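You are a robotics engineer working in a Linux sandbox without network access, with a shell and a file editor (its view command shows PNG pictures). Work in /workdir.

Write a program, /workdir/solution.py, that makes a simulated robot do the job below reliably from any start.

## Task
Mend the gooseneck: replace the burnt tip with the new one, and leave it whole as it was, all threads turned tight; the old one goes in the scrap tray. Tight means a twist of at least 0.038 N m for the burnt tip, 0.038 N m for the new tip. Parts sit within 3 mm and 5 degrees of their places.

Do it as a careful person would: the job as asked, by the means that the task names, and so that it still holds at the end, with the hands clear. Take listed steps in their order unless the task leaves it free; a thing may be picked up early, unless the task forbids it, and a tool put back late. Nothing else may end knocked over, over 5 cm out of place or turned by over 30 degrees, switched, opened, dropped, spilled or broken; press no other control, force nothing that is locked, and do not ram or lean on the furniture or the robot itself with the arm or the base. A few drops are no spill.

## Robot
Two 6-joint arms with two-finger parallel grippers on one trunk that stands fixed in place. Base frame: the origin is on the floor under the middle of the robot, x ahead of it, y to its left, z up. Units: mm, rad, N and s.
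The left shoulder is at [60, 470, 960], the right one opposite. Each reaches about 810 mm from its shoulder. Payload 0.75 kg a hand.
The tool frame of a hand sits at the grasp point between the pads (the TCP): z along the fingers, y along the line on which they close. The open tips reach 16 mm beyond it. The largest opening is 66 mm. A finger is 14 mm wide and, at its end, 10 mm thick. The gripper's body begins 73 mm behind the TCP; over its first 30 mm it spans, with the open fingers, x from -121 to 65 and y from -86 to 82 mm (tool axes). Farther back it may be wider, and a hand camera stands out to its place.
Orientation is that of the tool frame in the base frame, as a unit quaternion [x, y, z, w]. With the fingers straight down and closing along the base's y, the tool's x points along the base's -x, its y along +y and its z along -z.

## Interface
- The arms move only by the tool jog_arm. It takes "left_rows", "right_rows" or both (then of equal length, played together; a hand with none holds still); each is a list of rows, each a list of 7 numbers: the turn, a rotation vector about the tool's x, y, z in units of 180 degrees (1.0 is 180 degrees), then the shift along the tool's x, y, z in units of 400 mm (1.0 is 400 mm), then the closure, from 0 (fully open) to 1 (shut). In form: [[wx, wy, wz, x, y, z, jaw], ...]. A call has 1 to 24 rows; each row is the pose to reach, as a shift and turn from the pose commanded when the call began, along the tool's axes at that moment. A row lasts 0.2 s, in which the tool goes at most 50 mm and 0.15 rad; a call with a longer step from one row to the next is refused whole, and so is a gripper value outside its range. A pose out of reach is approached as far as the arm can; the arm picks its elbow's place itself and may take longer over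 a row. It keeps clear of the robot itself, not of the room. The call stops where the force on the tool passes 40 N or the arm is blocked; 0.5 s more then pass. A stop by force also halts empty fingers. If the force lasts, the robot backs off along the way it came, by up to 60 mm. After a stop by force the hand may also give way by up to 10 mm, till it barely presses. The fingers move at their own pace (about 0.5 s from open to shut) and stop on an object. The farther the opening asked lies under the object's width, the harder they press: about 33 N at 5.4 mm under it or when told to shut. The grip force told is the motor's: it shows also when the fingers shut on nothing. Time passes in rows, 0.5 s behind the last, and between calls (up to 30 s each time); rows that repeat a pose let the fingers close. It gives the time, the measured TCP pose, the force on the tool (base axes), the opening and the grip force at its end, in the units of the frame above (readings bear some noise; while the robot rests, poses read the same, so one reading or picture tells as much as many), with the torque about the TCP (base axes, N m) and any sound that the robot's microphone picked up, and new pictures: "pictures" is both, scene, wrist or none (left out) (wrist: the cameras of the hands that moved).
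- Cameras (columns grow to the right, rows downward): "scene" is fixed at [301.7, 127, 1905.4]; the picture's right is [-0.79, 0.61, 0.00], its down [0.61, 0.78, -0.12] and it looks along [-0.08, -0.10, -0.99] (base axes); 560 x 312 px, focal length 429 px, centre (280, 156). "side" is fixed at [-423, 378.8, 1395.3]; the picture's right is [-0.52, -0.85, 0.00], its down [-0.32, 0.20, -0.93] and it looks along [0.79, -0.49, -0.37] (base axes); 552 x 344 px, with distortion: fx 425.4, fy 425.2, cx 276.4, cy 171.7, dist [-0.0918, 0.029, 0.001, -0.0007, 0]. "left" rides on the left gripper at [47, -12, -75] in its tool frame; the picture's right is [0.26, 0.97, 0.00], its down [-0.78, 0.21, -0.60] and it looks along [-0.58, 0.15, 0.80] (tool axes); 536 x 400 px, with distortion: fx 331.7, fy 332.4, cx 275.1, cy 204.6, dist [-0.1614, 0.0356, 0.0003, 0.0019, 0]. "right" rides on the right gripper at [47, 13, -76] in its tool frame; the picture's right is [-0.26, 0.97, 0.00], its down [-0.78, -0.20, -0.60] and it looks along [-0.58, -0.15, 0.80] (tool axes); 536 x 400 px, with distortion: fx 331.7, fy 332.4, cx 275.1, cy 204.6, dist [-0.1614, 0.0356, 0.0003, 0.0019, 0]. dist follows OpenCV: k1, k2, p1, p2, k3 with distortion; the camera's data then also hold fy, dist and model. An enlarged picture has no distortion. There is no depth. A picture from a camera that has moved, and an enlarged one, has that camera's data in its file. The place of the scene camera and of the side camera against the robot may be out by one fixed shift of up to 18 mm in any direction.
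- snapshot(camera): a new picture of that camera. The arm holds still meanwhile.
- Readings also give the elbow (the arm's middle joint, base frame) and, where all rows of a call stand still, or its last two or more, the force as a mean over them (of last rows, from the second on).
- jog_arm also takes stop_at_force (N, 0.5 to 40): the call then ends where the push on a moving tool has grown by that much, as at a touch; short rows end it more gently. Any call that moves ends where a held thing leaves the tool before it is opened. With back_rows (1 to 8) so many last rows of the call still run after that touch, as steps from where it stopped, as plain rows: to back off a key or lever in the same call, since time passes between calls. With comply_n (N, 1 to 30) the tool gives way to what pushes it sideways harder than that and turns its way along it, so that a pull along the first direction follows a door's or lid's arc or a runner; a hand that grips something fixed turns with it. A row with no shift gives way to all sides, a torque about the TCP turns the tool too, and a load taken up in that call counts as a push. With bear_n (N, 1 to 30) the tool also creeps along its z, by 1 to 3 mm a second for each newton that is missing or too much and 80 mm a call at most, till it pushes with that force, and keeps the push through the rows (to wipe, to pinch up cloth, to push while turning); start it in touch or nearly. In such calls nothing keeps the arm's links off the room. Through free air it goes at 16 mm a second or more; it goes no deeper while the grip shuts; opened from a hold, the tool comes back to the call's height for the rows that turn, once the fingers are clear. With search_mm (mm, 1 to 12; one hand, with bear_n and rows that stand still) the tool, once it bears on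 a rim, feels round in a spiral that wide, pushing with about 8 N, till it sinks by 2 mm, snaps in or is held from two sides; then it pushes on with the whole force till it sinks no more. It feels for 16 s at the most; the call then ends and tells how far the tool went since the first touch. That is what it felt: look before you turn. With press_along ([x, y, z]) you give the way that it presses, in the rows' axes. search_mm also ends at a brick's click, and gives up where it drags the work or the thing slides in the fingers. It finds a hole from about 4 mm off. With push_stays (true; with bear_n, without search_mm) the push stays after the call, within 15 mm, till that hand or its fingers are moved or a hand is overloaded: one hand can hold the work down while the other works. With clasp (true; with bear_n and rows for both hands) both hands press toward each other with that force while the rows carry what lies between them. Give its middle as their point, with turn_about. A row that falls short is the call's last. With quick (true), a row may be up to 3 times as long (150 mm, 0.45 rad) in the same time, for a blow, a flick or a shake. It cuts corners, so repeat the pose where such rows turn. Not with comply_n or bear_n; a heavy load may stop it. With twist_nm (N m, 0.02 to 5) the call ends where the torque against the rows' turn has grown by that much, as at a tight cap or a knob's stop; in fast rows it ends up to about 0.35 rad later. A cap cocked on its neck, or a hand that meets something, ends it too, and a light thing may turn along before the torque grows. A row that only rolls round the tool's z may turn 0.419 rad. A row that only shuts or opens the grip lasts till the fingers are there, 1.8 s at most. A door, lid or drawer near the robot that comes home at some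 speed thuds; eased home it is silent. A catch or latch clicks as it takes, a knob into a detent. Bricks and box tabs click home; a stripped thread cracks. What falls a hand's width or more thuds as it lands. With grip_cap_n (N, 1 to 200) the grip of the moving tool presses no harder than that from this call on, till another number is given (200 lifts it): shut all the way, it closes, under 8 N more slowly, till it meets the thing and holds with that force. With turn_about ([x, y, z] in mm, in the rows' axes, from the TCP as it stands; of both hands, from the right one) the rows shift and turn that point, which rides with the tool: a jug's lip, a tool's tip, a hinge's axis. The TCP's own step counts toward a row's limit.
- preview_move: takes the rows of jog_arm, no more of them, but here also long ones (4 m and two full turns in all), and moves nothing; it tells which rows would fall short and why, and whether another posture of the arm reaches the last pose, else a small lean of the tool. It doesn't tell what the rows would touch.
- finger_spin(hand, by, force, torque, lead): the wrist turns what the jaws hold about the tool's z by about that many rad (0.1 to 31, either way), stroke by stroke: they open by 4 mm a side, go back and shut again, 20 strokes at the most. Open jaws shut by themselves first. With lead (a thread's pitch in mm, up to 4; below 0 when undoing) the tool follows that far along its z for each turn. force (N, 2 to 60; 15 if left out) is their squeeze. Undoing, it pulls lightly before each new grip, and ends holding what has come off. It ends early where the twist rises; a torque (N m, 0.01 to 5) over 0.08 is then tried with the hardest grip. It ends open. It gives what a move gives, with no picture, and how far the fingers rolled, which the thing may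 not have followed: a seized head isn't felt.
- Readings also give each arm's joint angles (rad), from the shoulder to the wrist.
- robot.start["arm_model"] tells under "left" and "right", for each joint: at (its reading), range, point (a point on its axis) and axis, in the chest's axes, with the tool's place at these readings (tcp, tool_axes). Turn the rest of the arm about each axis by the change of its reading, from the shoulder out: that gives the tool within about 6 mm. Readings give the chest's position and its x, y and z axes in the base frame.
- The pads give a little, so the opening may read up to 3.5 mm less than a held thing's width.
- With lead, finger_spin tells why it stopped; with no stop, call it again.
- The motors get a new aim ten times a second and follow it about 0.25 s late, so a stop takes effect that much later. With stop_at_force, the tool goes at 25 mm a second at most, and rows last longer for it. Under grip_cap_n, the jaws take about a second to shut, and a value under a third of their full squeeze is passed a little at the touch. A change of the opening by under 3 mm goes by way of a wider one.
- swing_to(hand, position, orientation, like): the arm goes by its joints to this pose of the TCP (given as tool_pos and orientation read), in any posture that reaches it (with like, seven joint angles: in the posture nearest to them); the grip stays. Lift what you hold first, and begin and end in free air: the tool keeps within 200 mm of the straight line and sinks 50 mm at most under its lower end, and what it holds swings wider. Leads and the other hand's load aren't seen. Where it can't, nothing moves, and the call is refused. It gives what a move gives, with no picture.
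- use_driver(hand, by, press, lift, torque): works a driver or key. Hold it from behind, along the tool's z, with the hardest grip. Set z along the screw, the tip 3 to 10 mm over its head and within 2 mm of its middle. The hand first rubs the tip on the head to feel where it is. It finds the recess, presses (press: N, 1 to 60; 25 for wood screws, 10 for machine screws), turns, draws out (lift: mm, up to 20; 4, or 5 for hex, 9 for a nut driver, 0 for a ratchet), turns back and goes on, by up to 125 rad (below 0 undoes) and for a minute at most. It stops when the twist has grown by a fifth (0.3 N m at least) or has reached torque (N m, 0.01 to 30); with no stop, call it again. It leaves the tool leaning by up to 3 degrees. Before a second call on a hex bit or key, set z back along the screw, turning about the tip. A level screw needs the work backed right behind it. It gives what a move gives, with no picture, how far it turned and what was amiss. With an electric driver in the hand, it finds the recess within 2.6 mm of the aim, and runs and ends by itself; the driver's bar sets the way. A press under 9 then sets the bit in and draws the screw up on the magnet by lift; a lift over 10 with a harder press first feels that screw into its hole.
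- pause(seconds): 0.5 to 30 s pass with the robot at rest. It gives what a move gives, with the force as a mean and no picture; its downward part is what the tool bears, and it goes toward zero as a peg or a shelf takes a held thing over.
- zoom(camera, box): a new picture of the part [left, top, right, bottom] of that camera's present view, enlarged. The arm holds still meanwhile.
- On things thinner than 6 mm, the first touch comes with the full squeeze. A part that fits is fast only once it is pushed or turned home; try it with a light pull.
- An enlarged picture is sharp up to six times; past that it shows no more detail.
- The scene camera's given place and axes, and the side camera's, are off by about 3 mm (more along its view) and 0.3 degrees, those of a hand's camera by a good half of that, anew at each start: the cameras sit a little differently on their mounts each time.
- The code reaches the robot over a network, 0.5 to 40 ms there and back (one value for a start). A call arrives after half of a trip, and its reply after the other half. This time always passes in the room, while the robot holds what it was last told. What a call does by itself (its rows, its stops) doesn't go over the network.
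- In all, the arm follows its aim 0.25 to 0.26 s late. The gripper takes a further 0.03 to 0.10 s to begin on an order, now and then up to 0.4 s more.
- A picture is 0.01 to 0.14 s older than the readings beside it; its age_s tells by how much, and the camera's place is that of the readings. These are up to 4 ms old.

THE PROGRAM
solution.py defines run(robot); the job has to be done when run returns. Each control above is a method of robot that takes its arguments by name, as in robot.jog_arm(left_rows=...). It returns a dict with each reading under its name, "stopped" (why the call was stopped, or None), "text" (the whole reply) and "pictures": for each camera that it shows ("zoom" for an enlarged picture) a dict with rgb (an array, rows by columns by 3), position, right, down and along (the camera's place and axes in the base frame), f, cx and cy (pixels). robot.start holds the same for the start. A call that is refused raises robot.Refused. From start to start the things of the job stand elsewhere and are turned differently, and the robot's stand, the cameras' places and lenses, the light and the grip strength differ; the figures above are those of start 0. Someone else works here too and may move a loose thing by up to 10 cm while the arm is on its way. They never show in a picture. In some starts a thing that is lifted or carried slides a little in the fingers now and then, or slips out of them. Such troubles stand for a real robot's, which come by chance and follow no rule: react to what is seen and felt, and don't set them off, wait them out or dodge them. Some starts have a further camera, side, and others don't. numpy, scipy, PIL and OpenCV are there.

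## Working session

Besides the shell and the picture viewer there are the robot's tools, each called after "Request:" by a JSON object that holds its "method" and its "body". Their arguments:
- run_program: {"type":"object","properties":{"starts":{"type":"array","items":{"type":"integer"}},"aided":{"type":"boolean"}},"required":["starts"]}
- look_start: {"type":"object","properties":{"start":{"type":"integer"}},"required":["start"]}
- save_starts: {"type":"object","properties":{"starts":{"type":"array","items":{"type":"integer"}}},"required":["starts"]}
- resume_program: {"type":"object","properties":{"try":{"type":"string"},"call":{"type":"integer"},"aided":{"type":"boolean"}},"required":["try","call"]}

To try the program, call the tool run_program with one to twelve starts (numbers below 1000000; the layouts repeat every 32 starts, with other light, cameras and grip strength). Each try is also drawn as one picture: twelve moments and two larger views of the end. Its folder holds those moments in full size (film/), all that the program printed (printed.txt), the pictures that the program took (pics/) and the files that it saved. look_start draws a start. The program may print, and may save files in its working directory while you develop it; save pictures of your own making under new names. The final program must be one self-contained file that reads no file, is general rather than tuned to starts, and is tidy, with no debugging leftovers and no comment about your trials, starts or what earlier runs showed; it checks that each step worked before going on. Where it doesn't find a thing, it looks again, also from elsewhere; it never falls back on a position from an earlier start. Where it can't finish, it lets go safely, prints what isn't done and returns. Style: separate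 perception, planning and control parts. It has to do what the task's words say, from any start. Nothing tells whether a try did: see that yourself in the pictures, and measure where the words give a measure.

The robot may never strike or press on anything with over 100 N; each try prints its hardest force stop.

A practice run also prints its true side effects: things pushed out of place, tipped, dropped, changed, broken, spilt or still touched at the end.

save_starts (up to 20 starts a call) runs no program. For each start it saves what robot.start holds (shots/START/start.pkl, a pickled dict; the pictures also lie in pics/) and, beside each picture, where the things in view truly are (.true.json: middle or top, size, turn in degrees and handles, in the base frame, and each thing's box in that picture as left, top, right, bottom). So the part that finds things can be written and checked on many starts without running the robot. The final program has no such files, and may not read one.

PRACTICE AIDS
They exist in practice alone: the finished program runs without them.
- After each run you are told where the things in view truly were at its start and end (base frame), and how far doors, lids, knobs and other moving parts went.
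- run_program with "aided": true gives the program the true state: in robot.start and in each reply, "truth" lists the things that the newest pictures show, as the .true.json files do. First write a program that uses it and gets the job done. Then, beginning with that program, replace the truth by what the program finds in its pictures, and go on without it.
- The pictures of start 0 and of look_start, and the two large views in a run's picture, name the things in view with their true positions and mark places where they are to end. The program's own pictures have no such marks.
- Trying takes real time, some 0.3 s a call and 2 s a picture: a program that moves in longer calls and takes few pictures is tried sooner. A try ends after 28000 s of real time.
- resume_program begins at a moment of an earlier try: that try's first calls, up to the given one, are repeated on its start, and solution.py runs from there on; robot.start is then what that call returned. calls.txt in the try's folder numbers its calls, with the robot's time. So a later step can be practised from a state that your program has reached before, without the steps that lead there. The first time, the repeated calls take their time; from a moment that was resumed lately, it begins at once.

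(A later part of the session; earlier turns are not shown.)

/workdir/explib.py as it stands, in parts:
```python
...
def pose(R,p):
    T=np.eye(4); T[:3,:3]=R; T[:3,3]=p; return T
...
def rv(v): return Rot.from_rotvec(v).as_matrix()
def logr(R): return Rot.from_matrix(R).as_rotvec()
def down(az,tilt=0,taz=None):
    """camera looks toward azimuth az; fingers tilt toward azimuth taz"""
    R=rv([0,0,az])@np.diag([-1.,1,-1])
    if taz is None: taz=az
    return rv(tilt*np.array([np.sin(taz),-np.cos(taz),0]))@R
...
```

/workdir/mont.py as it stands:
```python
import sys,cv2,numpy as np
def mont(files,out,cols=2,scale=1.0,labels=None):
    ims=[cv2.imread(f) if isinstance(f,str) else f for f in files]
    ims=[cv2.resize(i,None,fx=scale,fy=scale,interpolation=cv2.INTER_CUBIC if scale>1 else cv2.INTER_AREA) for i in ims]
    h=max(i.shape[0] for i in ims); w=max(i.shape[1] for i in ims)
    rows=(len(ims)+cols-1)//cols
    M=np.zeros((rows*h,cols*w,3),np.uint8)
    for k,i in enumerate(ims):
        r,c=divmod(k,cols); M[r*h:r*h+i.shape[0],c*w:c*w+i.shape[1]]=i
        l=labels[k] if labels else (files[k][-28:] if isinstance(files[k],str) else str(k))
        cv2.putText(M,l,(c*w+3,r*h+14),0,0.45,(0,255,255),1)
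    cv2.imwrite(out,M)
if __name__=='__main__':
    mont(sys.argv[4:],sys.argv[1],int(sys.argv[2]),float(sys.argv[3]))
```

```bash
cd /workdir; ls runs/004_start5; head -62 runs/004_start5/printed.txt | cut -c1-200; python3 mont.py v/a.png 3 1 runs/004_start5/pics/{001_right,011_right}.png runs/004_start5/pics/*zoom*.png; ls runs/004_start5/pics/*.png
```

```text
calls.txt
film
film.png
log.pkl
pics
printed.txt
solution.py
clock: 1.2
left_tool_pos: [274.2, 89.8, 1153.3]
left_orientation: [0.003, 1.0, 0.006, -0.005]
left_wrist_force: [-2.0, 3.0, -2.7]
left_wrist_torque: [-0.12, -0.12, 0.05]
left_gripper_width: 65.9
left_gripper_force: 0.1
left_joint angles: [1.056, 0.415, 0.0, 0.658, 0.005, 2.084, 1.052]
left_elbow: [145.8, 317.4, 1205.8]
right_tool_pos: [349.6, -100.1, 1054.5]
right_orientation: [-0.246, 0.969, -0.003, -0.003]
right_wrist_force: [0.3, 1.1, 3.5]
right_wrist_torque: [-0.06, 0.09, 0.04]
right_gripper_width: 66.1
right_gripper_force: 0.1
right_joint angles: [0.908, 0.412, 0.0, 1.016, -0.002, 1.723, 0.408]
right_elbow: [165.7, -334.3, 1208.7]
chest position: [-0.0, 0.1, 959.8]
chest axes: [[1.0, 0.0, 0.0], [0.0, 1.0, 0.0], [0.0, 0.0, 1.0]]
swing t 1.2 pos [ 349.6 -100.1 1054.5] err [-0.4 -0.1 -2.5] [-0.42  0.25 -0.16] F [0.3, 1.1, 3.5] M [-0.06, 0.09, 0.04] w 66.1 0.1  
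taken ['stopped', 'text', 'taken', 'pictures']
hold t 2.4 pos [ 349.7  -99.9 1053.7] err [-0.3  0.1 -3.3] [-0.42  0.25 -0.16] F [0.7, 1.2, 3.1] M [-0.14, 0.12, -0.01] w 66.1 0.0  
hold t 3.5 pos [ 349.7  -99.9 1053.4] err [-0.3  0.1 -3.6] [-0.42  0.25 -0.16] F [0.5, 0.2, 1.9] M [-0.09, 0.15, 0.0] w 66.1 0.0  
hold t 4.6 pos [ 349.7  -99.9 1053.1] err [-0.3  0.1 -3.9] [-0.56  0.33 -0.16] F [-0.5, -0.3, 2.9] M [-0.09, 0.11, -0.02] w 66.1 0.0  
[1 0 0] t 5.5 pos [ 349.7 -100.  1052.7] err [-1.3  0.  -4.3] [-0.56  0.33 -0.05] F [-1.1, -1.5, 0.9] M [-0.08, 0.1, 0.01] w 66.1 0.1  
[1 0 0] t 6.4 pos [ 349.8 -100.  1052.5] err [-2.2  0.  -4.5] [-0.56  0.33 -0.05] F [-0.3, -2.3, 1.2] M [-0.03, 0.06, 0.0] w 66.1 0.0  
[1 0 0] t 7.3 pos [ 351.  -100.3 1050.2] err [-2.  -0.3 -6.8] [-0.84  0.5  -0.05] F [-4.6, -5.1, -2.9] M [0.05, -0.02, -0.01] w 66.1 0.0  
[1 0 0] t 8.3 pos [ 352.7 -100.  1049.6] err [-1.3  0.  -7.4] [-0.73  0.52 -0.05] F [-4.7, -7.2, -3.7] M [0.1, -0.07, -0.01] w 66.1 0.0  
[1 0 0] t 9.2 pos [ 353.2 -100.1 1049.3] err [-1.8 -0.1 -7.7] [-0.86  0.61 -0.05] F [-6.2, -6.6, -3.7] M [0.12, -0.07, -0.01] w 66.1 0.1  
[1 0 0] t 10.1 pos [ 354.  -100.6 1049.4] err [-2.  -0.6 -7.6] [-0.73  0.52 -0.05] F [-5.3, -7.0, -3.5] M [0.14, -0.08, -0.03] w 66.1 0.1  
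[1 0 0] t 11.1 pos [ 355.9  -99.9 1049.9] err [-1.1  0.1 -7.1] [-0.73  0.52  0.06] F [-4.4, -5.3, -3.4] M [0.09, -0.05, -0.02] w 66.1 0.0  
[-1  0  0] t 12.1 pos [ 356.   -99.8 1049.8] err [ 0.   0.2 -7.2] [-0.73  0.52  0.06] F [0.4, 1.3, 1.9] M [-0.04, 0.05, 0.0] w 66.1 0.0  
[-1  0  0] t 13.0 pos [ 355.9  -99.8 1049.7] err [ 0.9  0.2 -7.3] [-0.73  0.52  0.06] F [1.5, 1.6, 0.7] M [-0.08, 0.07, -0.01] w 66.1 0.0  
[-1  0  0] t 13.9 pos [ 355.6 -100.2 1048.2] err [ 1.6 -0.2 -8.8] [-0.98  0.58  0.06] F [3.7, 4.7, 3.5] M [-0.13, 0.11, 0.01] w 66.1 0.1  
[-1  0  0] t 14.8 pos [ 354.6  -99.5 1048. ] err [ 1.6  0.5 -9. ] [-0.98  0.58  0.06] F [3.6, 4.5, 2.6] M [-0.08, 0.14, 0.01] w 66.1 0.1  
[-1  0  0] t 15.7 pos [ 353.9 -100.1 1045.7] err [  1.9  -0.1 -11.3] [-1.25  0.74  0.06] F [5.6, 5.3, 2.5] M [-0.17, 0.13, 0.01] w 66.1 0.0  
[-1  0  0] t 16.7 pos [ 353.1  -99.3 1045.6] err [  2.1   0.7 -11.4] [-1.25  0.74  0.06] F [4.4, 5.7, 3.9] M [-0.14, 0.16, 0.06] w 66.1 0.1  
[-1  0  0] t 17.6 pos [ 352.   -99.2 1043.8] err [  2.    0.8 -13.2] [-1.42  0.94  0.06] F [6.6, 5.7, 3.0] M [-0.08, 0.07, 0.01] w 66.1 0.0  
[0 1 0] t 18.5 pos [ 351.9  -99.2 1043.9] err [  1.9  -0.2 -13.1] [-1.42  0.94  0.06] F [4.2, 5.2, 2.2] M [-0.05, 0.09, 0.02] w 66.1 0.0  
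[0 1 0] t 19.4 pos [ 351.2  -98.7 1044.1] err [  1.2  -0.7 -12.9] [-1.42  0.94 -0.05] F [0.3, 0.6, -2.2] M [0.03, -0.01, 0.01] w 66.1 0.1  
[0 1 0] t 20.4 pos [ 350.7  -97.9 1044.8] err [  0.7  -0.9 -12.2] [-1.25  0.74 -0.05] F [-3.1, -4.5, -4.1] M [0.12, -0.1, -0.03] w 66.1 0.1  
[0 1 0] t 21.3 pos [ 350.8  -97.7 1045.3] err [  0.8  -1.7 -11.7] [-1.25  0.74 -0.05] F [-3.3, -4.8, -3.8] M [0.15, -0.07, 0.02] w 66.1 0.0  
[0 1 0] t 22.2 pos [ 350.2  -96.  1049.1] err [ 0.2 -1.  -7.9] [-0.84  0.5  -0.05] F [-3.8, -5.9, -3.0] M [0.13, -0.04, -0.01] w 66.1 0.0  
[0 1 0] t 23.1 pos [ 350.4  -95.  1049.6] err [ 0.4 -1.  -7.4] [-0.84  0.5  -0.05] F [-5.0, -7.2, -5.4] M [0.16, -0.07, 0.01] w 66.1 0.1  
[0 1 0] t 24.0 pos [ 350.4  -94.9 1049.7] err [ 0.4 -1.9 -7.3] [-0.84  0.5  -0.05] F [-5.4, -5.8, -4.0] M [0.14, -0.07, 0.01] w 66.1 0.0  
[ 0 -1  0] t 25.0 pos [ 350.5  -94.8 1049.7] err [ 0.5 -0.8 -7.3] [-0.84  0.5  -0.05] F [-4.9, -6.9, -3.7] M [0.13, -0.07, 0.02] w 66.1 0.1  
[ 0 -1  0] t 25.9 pos [ 350.5  -94.8 1049.8] err [ 0.5  0.2 -7.2] [-0.84  0.5  -0.05] F [-0.1, 0.2, 0.9] M [-0.03, 0.02, 0.03] w 66.1 0.0  
[ 0 -1  0] t 26.8 pos [ 350.5  -94.8 1049.7] err [ 0.5  1.2 -7.3] [-0.84  0.5  -0.05] F [0.8, 0.5, 0.6] M [-0.06, 0.07, 0.0] w 66.1 0.0  
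[ 0 -1  0] t 27.7 pos [ 350.   -95.5 1048.2] err [ 0.   1.5 -8.8] [-0.98  0.58 -0.05] F [3.2, 4.7, 3.8] M [-0.09, 0.08, -0.01] w 66.1 0.0  
[ 0 -1  0] t 28.6 pos [ 349.8  -95.7 1047.7] err [-0.2  2.3 -9.3] [-1.    0.69 -0.05] F [4.4, 5.0, 3.0] M [-0.13, 0.11, 0.0] w 66.1 0.1  
[ 0 -1  0] t 29.6 pos [ 350.   -97.1 1045.7] err [  0.    1.9 -11.3] [-1.28  0.86 -0.05] F [5.1, 6.4, 4.3] M [-0.11, 0.12, 0.03] w 66.1 0.2  
[ 0 -1  0] t 30.5 pos [ 350.8  -97.6 1045.6] err [  0.8   2.4 -11.4] [-1.28  0.86 -0.05] F [5.0, 6.7, 3.4] M [-0.1, 0.14, -0.01] w 66.1 0.1  
[0 0 1] t 31.4 pos [ 350.3  -98.1 1043.7] err [  0.3   1.9 -14.3] [-1.45  1.05 -0.05] F [3.3, 4.6, 0.7] M [-0.01, 0.02, 0.0] w 66.1 0.2  
[0 0 1] t 32.4 pos [ 350.3  -98.1 1043.9] err [  0.3   1.9 -15.1] [-1.45  1.05 -0.05] F [1.7, 3.8, -0.8] M [0.08, -0.03, 0.02] w 66.1 0.0  
[0 0 1] t 33.3 pos [ 350.1  -98.4 1044.1] err [  0.1   1.6 -15.9] [-1.45  1.05 -0.05] F [0.4, 0.7, -3.3] M [0.18, -0.12, -0.03] w 66.1 0.1  
[0 0 1] t 34.2 pos [ 349.7  -98.8 1044.5] err [ -0.3   1.2 -16.5] [-1.7   1.1  -0.05] F [-1.1, -0.7, -2.7] M [0.15, -0.09, -0.01] w 66.1 0.0  
[0 0 1] t 35.1 pos [ 349.7  -98.9 1045.5] err [ -0.3   1.1 -16.5] [-1.56  1.02 -0.05] F [-2.5, -2.0, -3.4] M [0.17, -0.12, -0.01] w 66.1 0.0  
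[0 0 1] t 36.0 pos [ 349.5  -99.  1047.3] err [ -0.5   1.  -15.7] [-1.56  1.02 -0.05] F [-1.3, -2.5, -3.6] M [0.17, -0.1, -0.04] w 66.1 0.0  
[0 0 1] t 37.0 pos [ 349.4  -99.2 1048.2] err [ -0.6   0.8 -15.8] [-1.56  1.02 -0.05] F [-1.7, -1.9, -3.4] M [0.15, -0.12, 0.0] w 66.1 0.0  
[ 0  0 -1] t 38.0 pos [ 349.4  -99.2 1048.6] err [ -0.6   0.8 -14.4] [-1.45  1.05 -0.05] F [-1.2, -0.7, -2.0] M [0.09, -0.01, 0.02] w 66.1 0.0  
[ 0  0 -1] t 38.9 pos [ 349.5  -99.2 1048.7] err [ -0.5   0.8 -13.3] [-1.45  1.05 -0.05] F [2.3, 4.4, 1.2] M [-0.16, 0.14, 0.02] w 66.1 0.1  
[ 0  0 -1] t 39.8 pos [ 349.9  -98.7 1048.7] err [ -0.1   1.3 -12.3] [-1.39  0.83 -0.05] F [4.5, 5.2, 2.6] M [-0.1, 0.14, -0.04] w 66.1 0.0  
runs/004_start5/pics/000_left.png
runs/004_start5/pics/000_right.png
runs/004_start5/pics/000_scene.png
runs/004_start5/pics/000_side.png
runs/004_start5/pics/002_right.png
runs/004_start5/pics/015_right.png
runs/004_start5/pics/024_right.png
runs/004_start5/pics/033_right.png
runs/004_start5/pics/042_right.png
runs/004_start5/pics/051_right.png
runs/004_start5/pics/060_right.png
runs/004_start5/pics/061_zoom.png
runs/004_start5/pics/062_zoom.png
runs/004_start5/pics/065_right.png
runs/004_start5/pics/066_zoom.png[ WARN:0@0.027] global loadsave.cpp:275 findDecoder imread_('runs/004_start5/pics/001_right.png'): can't open/read file: check file path/integrity
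[ WARN:0@0.027] global loadsave.cpp:275 findDecoder imread_('runs/004_start5/pics/011_right.png'): can't open/read file: check file path/integrity
Traceback (most recent call last):
  File "/workdir/mont.py", line 14, in <module>
    mont(sys.argv[4:],sys.argv[1],int(sys.argv[2]),float(sys.argv[3]))
    ~~~~^^^^^^^^^^^^^^^^^^^^^^^^^^^^^^^^^^^^^^^^^^^^^^^^^^^^^^^^^^^^^^
  File "/workdir/mont.py", line 4, in mont
    ims=[cv2.resize(i,None,fx=scale,fy=scale,interpolation=cv2.INTER_CUBIC if scale>1 else cv2.INTER_AREA) for i in ims]
         ~~~~~~~~~~^^^^^^^^^^^^^^^^^^^^^^^^^^^^^^^^^^^^^^^^^^^^^^^^^^^^^^^^^^^^^^^^^^^^^^^^^^^^^^^^^^^^^^^
cv2.error: OpenCV(4.12.0) /io/opencv/modules/imgproc/src/resize.cpp:4208: error: (-215:Assertion failed) !ssize.empty() in function 'resize'
```

```bash
cd /workdir; python3 mont.py v/a.png 3 1 runs/004_start5/pics/{002_right,065_right}.png runs/004_start5/pics/*zoom*.png
```

```text
(no output)
```

View /workdir/v/a.png

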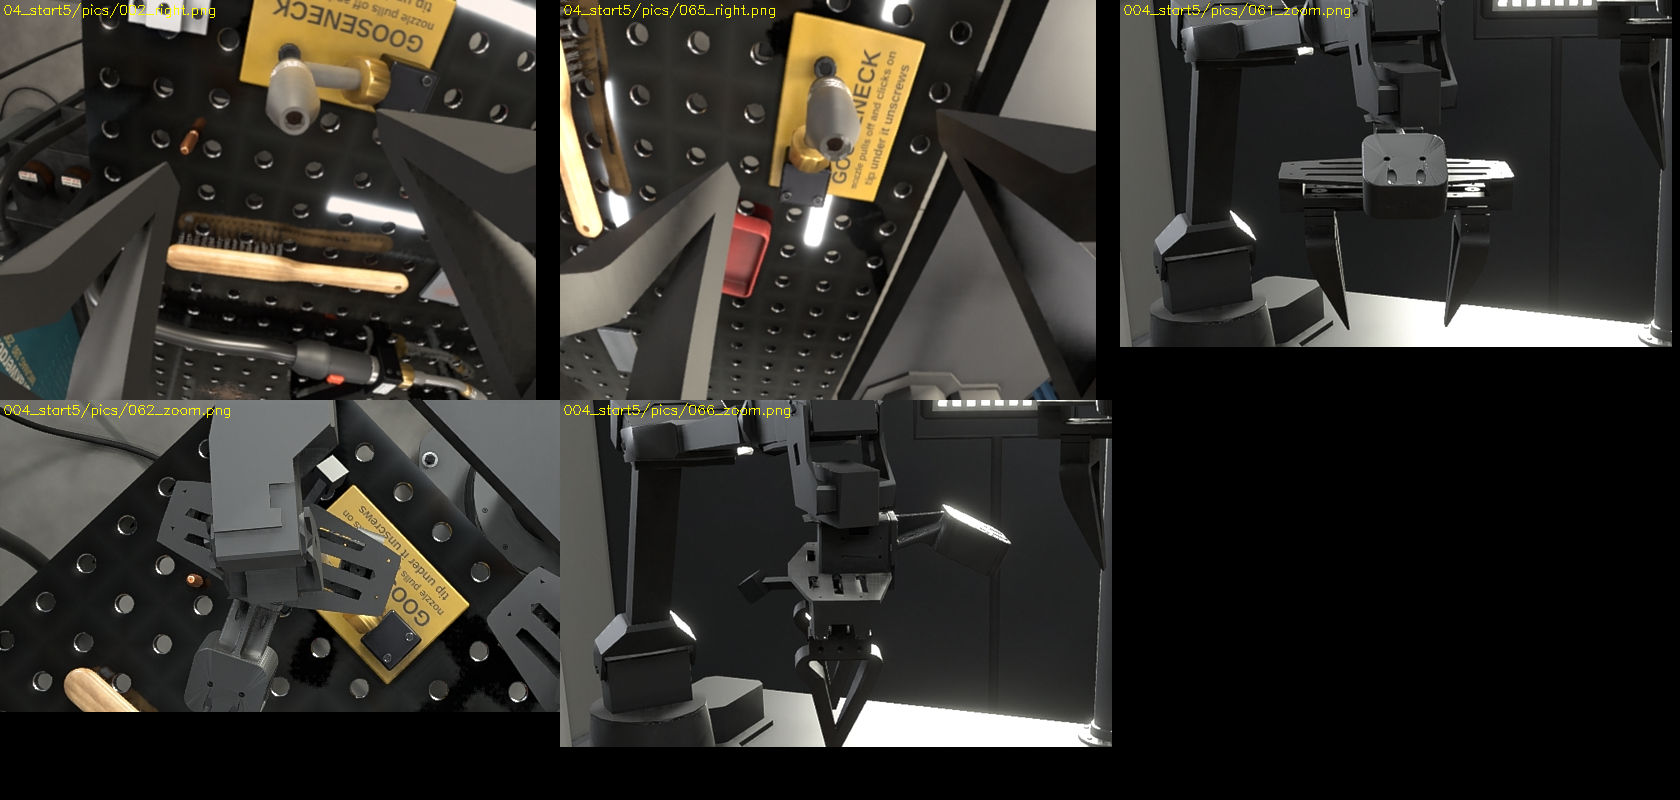

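```bash
cd /workdir; cat > grid.py <<'E'
import numpy as np, cv2
from scipy.spatial.transform import Rotation as Rot
from scipy.optimize import least_squares
from scipy import ndimage
from explib import pose,inv,rv,logr
PITCH=50.
class View:
    def __init__(s,pic,T=None):
        s.rgb=np.ascontiguousarray(pic['rgb']); s.h,s.w=s.rgb.shape[:2]
        s.fx=pic['f']; s.fy=pic.get('fy',pic['f']); s.cx=pic['cx']; s.cy=pic['cy']
        s.dist=np.array(pic.get('dist',np.zeros(5)),float)
        R=Rot.from_matrix(np.c_[pic['right'],pic['down'],pic['along']]).as_matrix()
        s.read=pose(R,pic['position']); s.T=s.read.copy() if T is None else T
    def pix(s,P):
        z=np.maximum(P[...,2],1e-3); x=P[...,0]/z; y=P[...,1]/z
        r=np.minimum(x*x+y*y,2.0); k1,k2,p1,p2,_=s.dist; k=1+k1*r+k2*r*r
        u=x*k+2*p1*x*y+p2*(r+2*x*x); v=y*k+p1*(r+2*y*y)+2*p2*x*y
        return np.stack([s.cx+s.fx*u-OFF,s.cy+s.fy*v-OFF],-1)
    def project(s,X,T=None):
        T=s.T if T is None else T
        return s.pix((np.asarray(X,float)-T[:3,3])@T[:3,:3])
    def rays(s,uv):
        K=np.array([[s.fx,0,s.cx-OFF],[0,s.fy,s.cy-OFF],[0,0,1]])
        n=cv2.undistortPointsIter(np.asarray(uv,float).reshape(-1,1,2),K,s.dist,None,None,(3,30,1e-9)).reshape(-1,2)
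        return np.c_[n,np.ones(len(n))]
    def on_plane(s,uv,z):
        d=s.rays(uv)@s.T[:3,:3].T
        return s.T[:3,3]+d*((z-s.T[2,3])/d[:,2])[:,None]
    def plan(s,img,z,lo,hi,res):
        xs=np.arange(lo[0],hi[0],res); ys=np.arange(lo[1],hi[1],res)
        X=np.stack([*np.meshgrid(xs,ys),np.full((len(ys),len(xs)),z)],-1)
        uv=s.project(X).astype(np.float32)
        ok=(uv[...,0]>1)&(uv[...,0]<s.w-2)&(uv[...,1]>1)&(uv[...,1]<s.h-2)
        return cv2.remap(img,uv[...,0],uv[...,1],cv2.INTER_CUBIC,borderMode=cv2.BORDER_REPLICATE),ok
OFF=0.5
RING=8.6
def ring_kernels(res,r0):
    n=int(r0/res+4); y,x=np.mgrid[-n:n+1,-n:n+1]*res; r=np.hypot(x,y)+1e-6
    w=np.exp(-.5*((r-r0)/0.7)**2); w/=w.sum()
    return (w*(x*x-y*y)/r**2).astype(np.float32),(w*2*x*y/r**2).astype(np.float32),w.astype(np.float32)
def find_holes(v,z,res=1.0,r0=RING,dbg=False):
    H=v.T[2,3]-z
    g=np.log(cv2.cvtColor(v.rgb,cv2.COLOR_RGB2GRAY).astype(np.float32)+12)
    border=np.array([[x,y] for x in np.linspace(0,v.w,7) for y in np.linspace(0,v.h,7)])
    d=v.rays(border)@v.T[:3,:3].T; d[:,2]=np.minimum(d[:,2],-np.hypot(d[:,0],d[:,1])/1.6)
    P=v.T[:2,3]+d[:,:2]*(H/-d[:,2])[:,None]; lo,hi=P.min(0),P.max(0)
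    o,ok=v.plan(g,z,lo,hi,res)
    o=cv2.GaussianBlur(o,(0,0),0.6/res)
    gx=cv2.Sobel(o,cv2.CV_32F,1,0)/8/res; gy=cv2.Sobel(o,cv2.CV_32F,0,1)/8/res
    m=gx*gx+gy*gy+0.06**2
    c=(gx*gx-gy*gy)/m; s2=2*gx*gy/m
    kc,ks,kw=ring_kernels(res,r0)
    S=cv2.filter2D(c,-1,kc)+cv2.filter2D(s2,-1,ks)
    S*=cv2.erode(ok.astype(np.uint8),np.ones((int(16/res),)*2,np.uint8))
    pk=(S==cv2.dilate(S,np.ones((int(20/res),)*2,np.uint8)))&(S>0.22)
    ys,xs=np.nonzero(pk[1:-1,1:-1]); ys+=1; xs+=1
    dx=.5*(S[ys,xs-1]-S[ys,xs+1])/(S[ys,xs-1]-2*S[ys,xs]+S[ys,xs+1]-1e-9)
    dy=.5*(S[ys-1,xs]-S[ys+1,xs])/(S[ys-1,xs]-2*S[ys,xs]+S[ys+1,xs]-1e-9)
    X=np.c_[lo[0]+(xs+dx)*res,lo[1]+(ys+dy)*res,np.full(len(xs),z)]
    keep=np.hypot(*(X[:,:2]-v.T[:2,3]).T)<1.6*H
    if dbg: return o,S
    return X[keep],S[ys,xs][keep]
def lattice_search(v,X,w,z,span=8):
    d=X-v.T[:3,3]; H=v.T[2,3]-z
    t=np.radians(np.arange(-span,span+.1,1.0))
    tilts=Rot.from_rotvec([[a,b,0] for a in t for b in t]).as_matrix()
    D=np.einsum('kij,nj->kni',tilts,d); p=(D[...,0]+1j*D[...,1])/-D[...,2]
    best=(-1,)
    for yaw in np.radians(np.arange(-span,span+.1,1.5)):
        for dz in np.arange(-20,21,5.):
            q=p*np.exp(1j*yaw)*(H+dz)*2*np.pi/PITCH
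            a=np.exp(1j*q.real)@w; b=np.exp(1j*q.imag)@w
            sc=abs(a)+abs(b); k=sc.argmax()
            if sc[k]>best[0]: best=(sc[k],k,yaw,dz,np.angle([a[k],b[k]])*PITCH/2/np.pi)
    sc,k,yaw,dz,ph=best
    return rv([0,0,yaw])@tilts[k]@v.T[:3,:3],dz,ph,sc/2/w.sum()
def localize(v,z,origin):
    X,w=find_holes(v,z)
    if len(X)<6: return None
    uv=v.project(X)
    R,dz,ph,sc=lattice_search(v,X,w,z)
    p=v.T[:3,3]+[0,0,dz]
    p[:2]+=(origin-ph-p[:2]+PITCH/2)%PITCH-PITCH/2
    v.T=pose(R,p)
    for it,gate in enumerate((7,3,2)):
        if it:
            X,w=find_holes(v,z); uv=v.project(X)
        X=v.on_plane(uv,z)
        G=X.copy(); G[:,:2]=np.round((X[:,:2]-origin)/PITCH)*PITCH+origin
        m=np.linalg.norm(G-X,axis=1)<gate
        if m.sum()<6: return None
        T0=v.T
        f=lambda x:pose(rv(x[:3]/300)@T0[:3,:3],T0[:3,3]+x[3:])
        r=least_squares(lambda x:((v.project(G[m],f(x))-uv[m])*w[m,None]).ravel(),np.zeros(6),loss='soft_l1',f_scale=0.15)
        v.T=f(r.x)
    e=v.project(G[m])-uv[m]
    return dict(n=m.sum(),N=len(m),rms=np.sqrt((e**2).mean()),sc=sc,G=G[m],uv=uv[m],w=w[m])
if __name__=='__main__':
    import pickle,time,mont
    np.set_printoptions(precision=2,suppress=True,linewidth=200)
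    log=pickle.load(open('runs/004_start5/log.pkl','rb'))
    ims=[]
    for tag,r in log:
        if 'right' in r.get('pictures',{}):
            v=View(r['pictures']['right']); t=time.time()
            o=localize(v,850,np.array([0,0.]))
            print(o and (o['n'],o['N'],round(o['rms'],2),round(o['sc'],2),o['w'].mean()),v.T[:3,3]-v.read[:3,3],np.degrees(logr(v.T[:3,:3]@v.read[:3,:3].T)),v.read[:3,3],round(time.time()-t,2))
            im=cv2.resize(v.rgb[...,::-1],None,fx=1.5,fy=1.5,interpolation=cv2.INTER_CUBIC)
            for p in o['uv']: cv2.circle(im,tuple(((p+.5)*1.5).astype(int)),2,(0,255,0),-1)
            p=v.project([350,-100,1007]); cv2.circle(im,tuple(((p+.5)*1.5).astype(int)),2,(0,0,255),-1)
            ims.append(im)
    mont.mont([ims[1],ims[-1]],'v/a.png',2)
E
python3 grid.py
```

```text
(np.int64(26), 193, np.float64(0.47), np.float64(0.3), np.float32(0.5796896)) [  2.22 -54.23   1.44] [-1.46  0.93 -1.3 ] [ 213.9 -112.2 1229.5] 1.36
(np.int64(41), 158, np.float64(0.44), np.float64(0.4), np.float32(0.5494951)) [ 1.52 -4.87  2.76] [-1.23  1.4  -1.05] [ 303.2 -110.8 1130.3] 0.68
(np.int64(44), 163, np.float64(0.43), np.float64(0.42), np.float32(0.54999566)) [ 1.96 -4.21  2.98] [-1.29  1.51 -1.07] [ 309.8 -110.3 1126.3] 0.69
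(np.int64(43), 152, np.float64(0.39), np.float64(0.4), np.float32(0.5493812)) [ 1.73 -4.23  2.66] [-1.31  1.38 -1.07] [ 306.3 -108.8 1121. ] 0.66
(np.int64(43), 157, np.float64(0.45), np.float64(0.39), np.float32(0.542779)) [ 1.96 -5.01  2.63] [-1.18  1.42 -1.02] [ 304.1 -105.5 1126. ] 0.71
(np.int64(39), 151, np.float64(0.36), np.float64(0.41), np.float32(0.5642709)) [ 1.35 -4.5   2.99] [-1.25  1.38 -1.07] [ 305.  -107.3 1122.4] 0.65
(np.int64(40), 153, np.float64(0.42), np.float64(0.4), np.float32(0.5491313)) [ 1.52 -3.8   3.08] [-1.37  1.38 -1.1 ] [ 304.2 -108.7 1125.4] 0.67
(np.int64(39), 151, np.float64(0.4), np.float64(0.41), np.float32(0.5594632)) [ 1.78 -4.58  3.02] [-1.27  1.41 -1.03] [ 304.8 -108.  1121.6] 0.7
(np.int64(25), 107, np.float64(0.73), np.float64(0.44), np.float32(0.5870267)) [ -0.22 -13.29   0.33] [-0.34  0.89 -0.97] [ 364.3 -144.6 1121.7] 0.64
```

View /workdir/v/a.png

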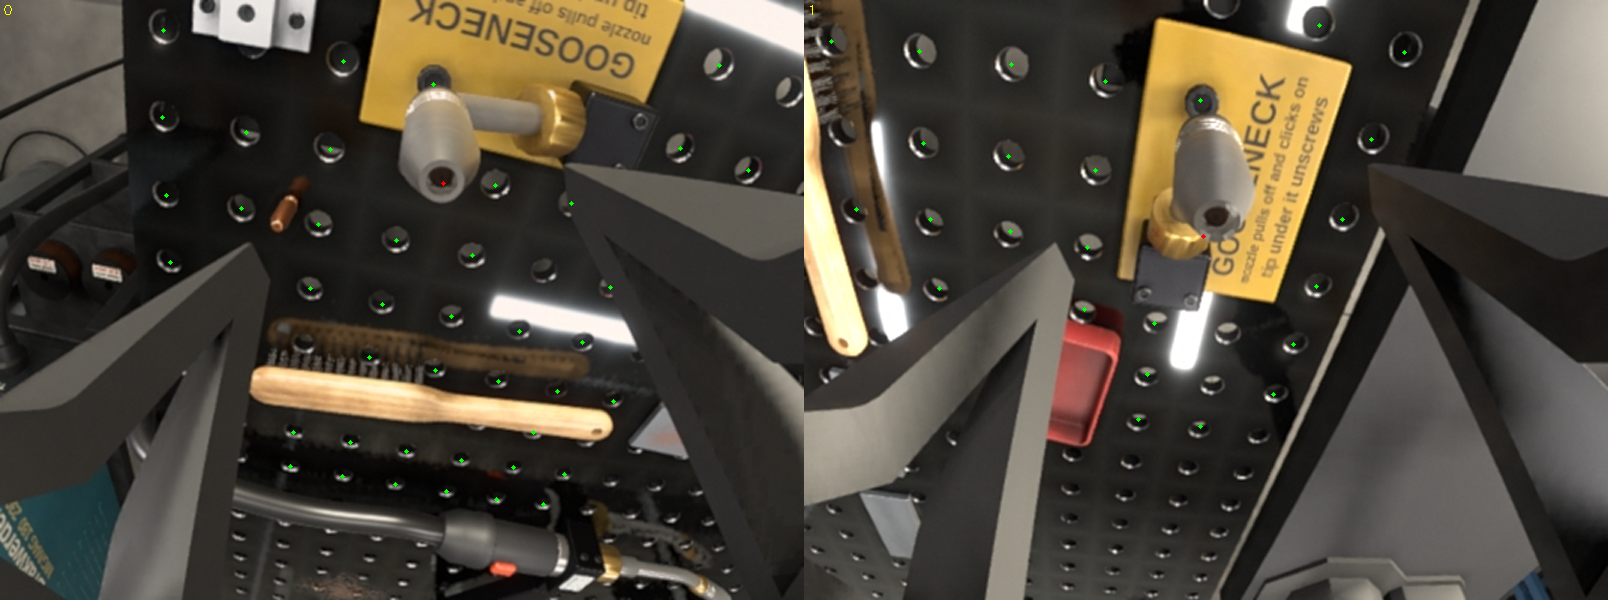

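```bash
cd /workdir; cat > t1.py <<'E'
from grid import *
import pickle,mont
log=pickle.load(open('runs/004_start5/log.pkl','rb'))
ims=[]
P=[r['pictures']['right'] for tag,r in log if 'right' in r.get('pictures',{})]
for p in (P[1],P[-1]):
    v=View(p); o=localize(v,850,np.zeros(2))
    im,ok=v.plan(v.rgb[...,::-1].copy(),850,(225,-275),(575,125),0.42)
    im=(255*(im/255.)**0.7).astype(np.uint8)
    for x in range(250,575,50):
        for y in range(-250,125,50):
            cv2.circle(im,(int((x-225)/.42),int((y+275)/.42)),1,(0,255,0),-1)
    ims.append(im*ok[...,None])
mont.mont(ims,'v/a.png',2)
E
python3 t1.py
```

```text
(no output)
```

View /workdir/v/a.png

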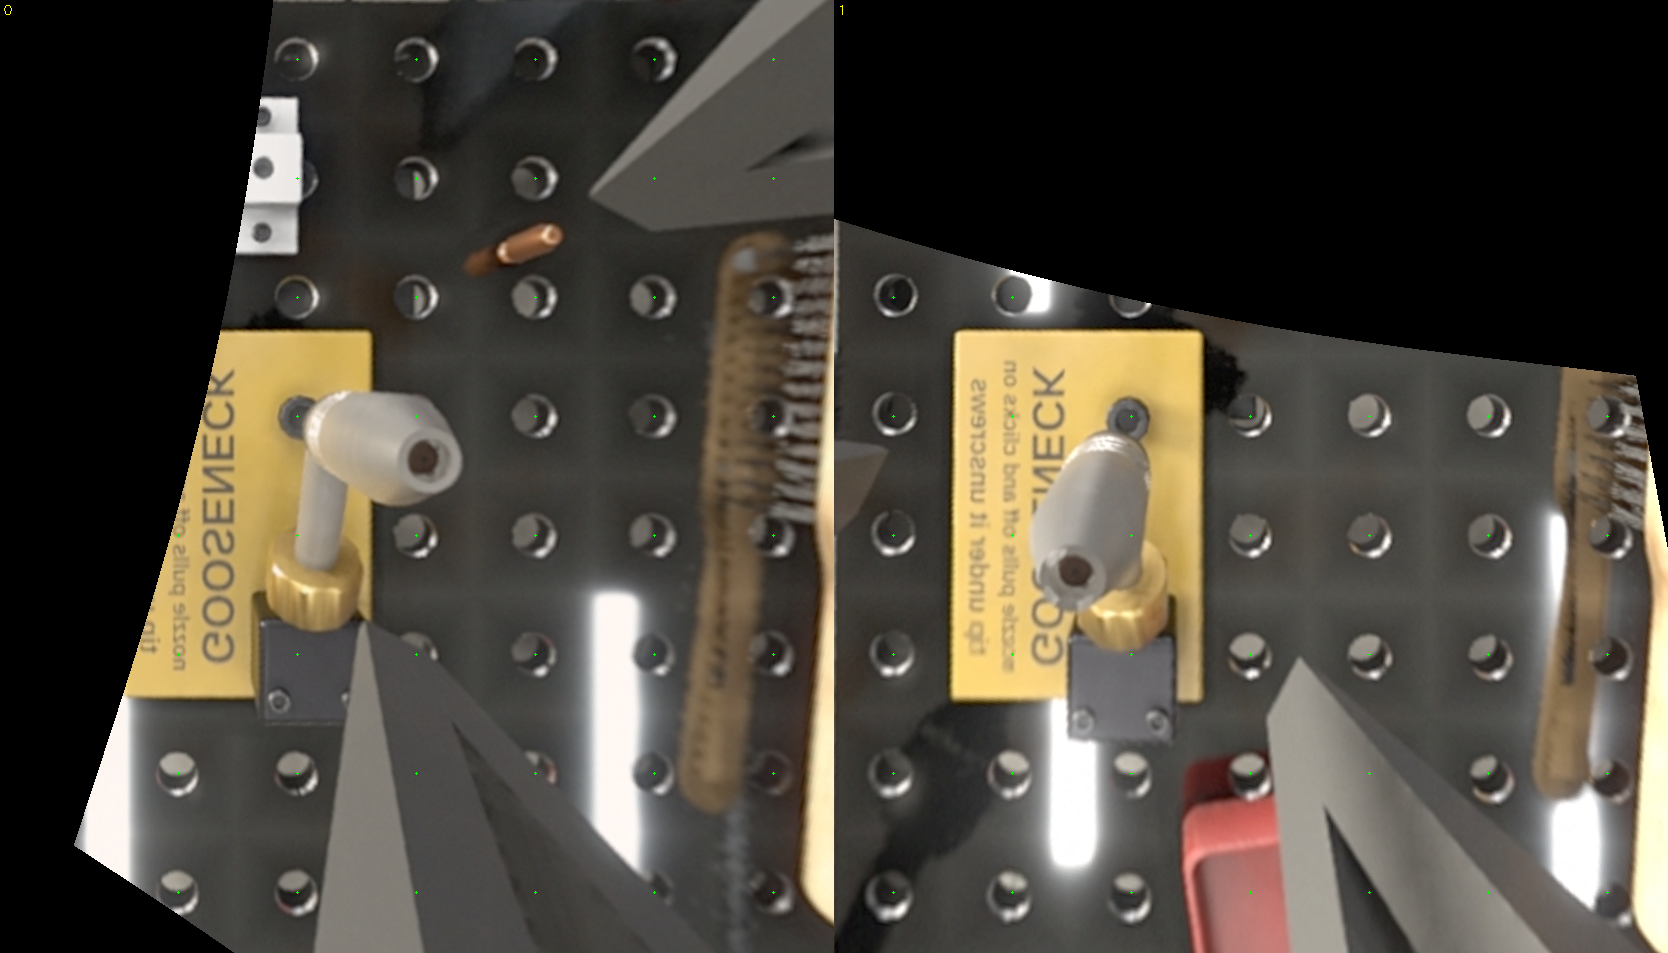

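```bash
cd /workdir; cat > kin.py <<'E'
import numpy as np
from explib import pose,inv,rv,logr
J=[0,1,3,4,5,6]
class Kin:
    def __init__(s,start,h):
        m=start['arm_model'][h]; C=pose(np.array(start['chest axes']).T,start['chest position'])
        s.q0=np.array(m['at'])[J]; s.rng=np.array(m['range'])[J]
        s.pt=np.array(m['point'])[J]@C[:3,:3].T+C[:3,3]; ax=np.array(m['axis'])[J]@C[:3,:3].T; s.ax=ax/np.linalg.norm(ax,axis=1)[:,None]
        from scipy.spatial.transform import Rotation as Rot
        s.T0=C@pose(Rot.from_matrix(np.array(m['tool_axes']).T).as_matrix(),m['tcp'])
    def fk(s,q,jac=False):
        A=np.eye(4); ax=[];pt=[]
        for i in range(6):
            ax.append(A[:3,:3]@s.ax[i]); pt.append(A[:3,:3]@s.pt[i]+A[:3,3])
            R=rv(s.ax[i]*(q[i]-s.q0[i])); A=A@pose(R,s.pt[i]-R@s.pt[i])
        T=A@s.T0
        if jac:
            ax=np.array(ax); return T,np.r_[np.cross(ax,T[:3,3]-np.array(pt)).T,ax.T]
        return T
    def ik(s,T,q):
        q=np.array(q,float)
        for _ in range(30):
            F,Jm=s.fk(q,True); e=np.r_[T[:3,3]-F[:3,3],logr(T[:3,:3]@F[:3,:3].T)]
            d=np.linalg.lstsq(Jm,e,rcond=1e-7)[0]; q+=d/max(1,abs(d).max()/0.3)
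            if abs(d).max()<1e-7: break
        return q
if __name__=='__main__':
    import pickle
    from explib import *
    log=pickle.load(open('runs/004_start5/log.pkl','rb'))
    k=Kin(log[0][1],'right')
    cmd=pose(down(0.5),[350,-100,1057.]); moves=[[0,0,0]]*4
    for d in ([1,0,0],[0,1,0],[0,0,1]):
        for sg in (1,-1): moves+=[np.array(d)*sg]*7
    np.set_printoptions(precision=1)
    for m,(tag,r) in zip(moves,[l for l in log if l[0] in('swing','jog')]):
        cmd[:3,3]+=m
        q=np.array(r['right_joint angles'])[J]
        T=pose(Rot.from_quat(r['right_orientation']).as_matrix(),r['right_tool_pos'])
        qr=k.ik(T,q); qc=k.ik(cmd,q)
        print(m,(qr-q)*1e3,'cmd',qc*1e3,'err',(qr-qc)*1e3)
E
python3 kin.py
```

```text
[0, 0, 0] [-1.   0.1 -2.4  1.2  2.   0.7] cmd [ 906.   407.7 1012.     0.3 1722.5  405.1] err [ 1.   4.4  1.5 -1.1  2.5  3.6]
[0, 0, 0] [-0.9  0.5 -0.5  1.2 -0.4  0.8] cmd [ 906.   407.7 1012.     0.3 1722.5  405.1] err [ 1.1  4.8  3.5 -1.1  0.1  3.7]
[0, 0, 0] [-0.9  0.3 -1.2  1.2 -1.5  0.8] cmd [ 906.   407.7 1012.     0.3 1722.5  405.1] err [ 1.1  4.6  4.8 -1.1 -1.   3.7]
[0, 0, 0] [-0.8  2.6 -3.8  0.9  1.6  0.9] cmd [ 906.   407.7 1012.     0.3 1722.5  405.1] err [ 1.2  6.9  2.2 -1.4  2.1  3.8]
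[1 0 0] [-0.9  0.  -1.5  0.9 -0.1 -0.2] cmd [ 904.3  410.5 1007.7    0.3 1724.1  403.4] err [ 2.8  3.6  8.9 -1.5 -1.2  3.4]
[1 0 0] [-1.1  0.2 -1.   0.9  1.3 -0.3] cmd [ 902.7  413.2 1003.3    0.3 1725.7  401.8] err [ 4.3  0.9 13.7 -1.5 -3.4  4.9]
[1 0 0] [ 0.9  0.9 -2.4  0.1  2.5  1.5] cmd [ 901.   416.   998.8    0.3 1727.4  400.1] err [ 3.9  3.9 16.7 -2.2 -3.9  4.4]
[1 0 0] [-0.2  0.2 -0.3  1.7 -0.1  0.6] cmd [ 899.3  418.8  994.4    0.3 1729.   398.5] err [ 2.4  5.4 16.4 -0.7 -6.2  3.2]
[1 0 0] [-0.   1.6 -4.6  1.3  3.6  0.8] cmd [ 897.7  421.6  989.9    0.3 1730.7  396.8] err [ 3.3  6.  16.6 -1.1 -4.1  4. ]
[1 0 0] [-0.2 -2.4  2.2  1.6 -1.   0.7] cmd [ 896.   424.4  985.4    0.3 1732.4  395.2] err [ 2.8  1.2 23.8 -0.7 -9.4  3.5]
[1 0 0] [-0.4  0.7 -2.4  1.5  1.6 -1.5] cmd [ 894.4  427.3  980.8    0.3 1734.1  393.5] err [ 2.3  6.4 13.8 -0.8 -4.6  1. ]
[-1  0  0] [-0.4 -0.7 -1.   1.5  1.6 -1.5] cmd [ 896.   424.4  985.4    0.3 1732.4  395.2] err [ 0.6  9.8  8.6 -0.8 -2.8 -0.6]
[-1  0  0] [-0.2 -1.1 -2.1  1.6  1.  -1.3] cmd [ 897.7  421.6  989.9    0.3 1730.7  396.8] err [-0.9 12.3  5.  -0.8 -1.7 -2.1]
[-1  0  0] [ 0.6 -0.7 -0.7 -0.4  0.2 -0.8] cmd [ 899.3  418.8  994.4    0.3 1729.   398.5] err [-1.8 15.5  5.  -2.8 -0.9 -3.3]
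[-1  0  0] [ 1.1 -1.2  0.8 -0.4 -0.8 -0.3] cmd [ 901.   416.   998.8    0.3 1727.4  400.1] err [-0.9 17.8  1.9 -2.7 -0.2 -2.4]
[-1  0  0] [-0.2 -1.6  0.3 -1.2 -1.2  0.3] cmd [ 902.7  413.2 1003.3    0.3 1725.7  401.8] err [-1.8 20.2  6.  -3.5 -1.  -3.4]
[-1  0  0] [ 1.2 -1.1 -0.3 -1.1  0.7  0.7] cmd [ 904.3  410.5 1007.7    0.3 1724.1  403.4] err [-1.1 23.5  1.1 -3.4  0.6 -2.7]
[-1  0  0] [ 0.8 -0.9 -1.4 -0.2  0.1 -0.6] cmd [ 906.   407.7 1012.     0.3 1722.5  405.1] err [-1.2 26.4  2.5 -2.5  0.6 -2.7]
[0 1 0] [ 0.9  0.9 -1.4 -0.2  0.3 -0.4] cmd [ 907.3  411.2 1006.5    0.3 1724.6  406.4] err [-2.4 22.7  8.1 -2.5 -1.2 -3.8]
[0 1 0] [-1.3  0.9 -2.  -0.1  1.   1.3] cmd [ 908.6  414.7 1000.9    0.3 1726.6  407.7] err [-1.9 19.1 13.1 -2.4 -2.6 -1.4]
[0 1 0] [ 0.9 -1.2  0.9 -0.9 -2.2  1.4] cmd [ 909.9  418.3  995.2    0.3 1728.7  409. ] err [-1.  13.5 19.7 -3.2 -7.9 -0.6]
[0 1 0] [ 1.   0.1 -0.8 -0.9  0.2  1.5] cmd [ 911.2  421.8  989.5    0.3 1730.9  410.3] err [-2.2 11.2 21.7 -3.2 -7.6 -1.8]
[0 1 0] [ 0.8 -0.8 -0.3  0.2 -0.8  1.4] cmd [ 912.5  425.4  983.8    0.3 1733.   411.6] err [-0.7  6.8 15.9 -2.1 -5.8 -0.2]
[0 1 0] [-0.3  1.6 -4.2  0.2  3.6  0.3] cmd [ 913.8  429.   978.     0.3 1735.2  412.9] err [-1.1  7.6 12.9 -2.1 -3.6 -0.6]
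[0 1 0] [-0.2  2.1 -5.2  0.2  4.2  0.5] cmd [ 915.1  432.7  972.1    0.3 1737.4  414.2] err [-2.2  4.4 17.7 -2.1 -5.2 -1.7]
[ 0 -1  0] [-0.2  2.7 -4.2  0.2  2.6  0.4] cmd [ 913.8  429.   978.     0.3 1735.2  412.9] err [-1.   8.7 10.8 -2.1 -2.6 -0.5]
[ 0 -1  0] [-0.2  2.8 -4.7  0.2  2.9  0.4] cmd [ 912.5  425.4  983.8    0.3 1733.   411.6] err [ 0.3 12.3  4.6 -2.1 -0.1  0.8]
[ 0 -1  0] [-0.2  2.7 -4.2  0.2  2.6  0.4] cmd [ 911.2  421.8  989.5    0.3 1730.9  410.3] err [ 1.6 15.9 -0.7 -2.1  1.7  2.1]
[ 0 -1  0] [-0.1  0.4 -0.4 -0.1  0.9  0.5] cmd [ 909.9  418.3  995.2    0.3 1728.7  409. ] err [ 3.  17.1  2.4 -2.4  0.1  3.4]
[ 0 -1  0] [-0.6  0.2 -0.4  1.1  0.6  0.2] cmd [ 908.6  414.7 1000.9    0.3 1726.6  407.7] err [ 3.8 20.5 -1.3 -1.2  2.   4.5]
[ 0 -1  0] [-0.4 -0.4  0.4  0.4  1.1 -1.7] cmd [ 907.3  411.2 1006.5    0.3 1724.6  406.4] err [ 3.3 23.4  0.9 -2.   2.5  3.8]
[ 0 -1  0] [-0.4 -0.  -1.9  0.3  1.  -1.7] cmd [ 906.   407.7 1012.     0.3 1722.5  405.1] err [ 2.6 27.3 -4.9 -2.   4.5  3.2]
[0 0 1] [-0.5 -0.3  0.   1.2  0.7 -1.8] cmd [ 906.   408.4 1007.6    0.3 1726.3  405.1] err [ 2.5 26.3  6.5 -1.1 -1.6  3.1]
[0 0 1] [-0.5 -0.2 -0.8  1.2  1.4 -1.8] cmd [ 906.   409.1 1003.1    0.3 1730.1  405.1] err [ 2.5 25.7 10.1 -1.1 -4.6  3.1]
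[0 0 1] [-0.6  0.3  0.9  1.2 -0.8  0.2] cmd [ 906.   409.8  998.5    0.3 1733.9  405.1] err [ 2.4 23.5 16.4 -1.1 -8.7  3.1]
[0 0 1] [ 0.4  1.6 -2.4 -0.7  1.3  0.9] cmd [ 906.   410.6  994.     0.3 1737.7  405.1] err [ 3.4 24.  17.6 -3.1 -6.4  3.7]
[0 0 1] [ 0.1 -0.7 -0.2 -0.4 -0.5  0.6] cmd [ 906.   411.3  989.4    0.3 1741.5  405.1] err [  3.1  21.   22.5  -2.7 -11.    3.5]
[0 0 1] [ 0.3 -0.5  0.5 -0.4 -0.4  0.8] cmd [ 906.   412.1  984.7    0.3 1745.4  405.1] err [ 3.3 20.4 20.8 -2.7 -8.7  3.7]
[0 0 1] [ 0.2 -1.  -0.8 -0.4 -0.6  0.7] cmd [ 906.   412.9  980.1    0.3 1749.2  405.1] err [ 3.2 19.1 23.2 -2.7 -9.8  3.6]
[ 0  0 -1] [-0.5 -1.8  1.2  1.2 -1.   0.3] cmd [ 906.   412.1  984.7    0.3 1745.4  405.1] err [ 2.5 19.1 18.5 -1.1 -6.3  3.2]
[ 0  0 -1] [-0.6 -1.5  0.3  1.2 -0.4  0.1] cmd [ 906.   411.3  989.4    0.3 1741.5  405.1] err [ 2.4 20.2 13.  -1.1 -1.9  3. ]
[ 0  0 -1] [ 0.4  0.6  0.2 -1.3 -0.5  0.8] cmd [ 906.   410.6  994.     0.3 1737.7  405.1] err [ 3.4 21.   8.2 -3.6 -1.2  3.7]
[ 0  0 -1] [ 0.1 -0.2 -0.  -0.9 -0.4  0.6] cmd [ 906.   409.8  998.5    0.3 1733.9  405.1] err [ 3.1 21.   5.4 -3.2 -1.2  3.5]
[ 0  0 -1] [ 0.6  0.6 -0.6 -0.9 -0.6  0. ] cmd [ 906.   409.1 1003.1    0.3 1730.1  405.1] err [ 2.6 22.5  3.4 -3.3 -0.6  2.9]
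[ 0  0 -1] [ 0.6  0.3 -2.4 -0.9 -0.4  0.1] cmd [ 906.   408.4 1007.6    0.3 1726.3  405.1] err [ 2.6 22.9  1.  -3.3  1.3  2.9]
[ 0  0 -1] [ 0.1 -0.7  0.9  0.3 -1.2 -0.2] cmd [ 906.   407.7 1012.     0.3 1722.5  405.1] err [ 2.1 22.6  4.9 -2.  -0.7  2.7]
```

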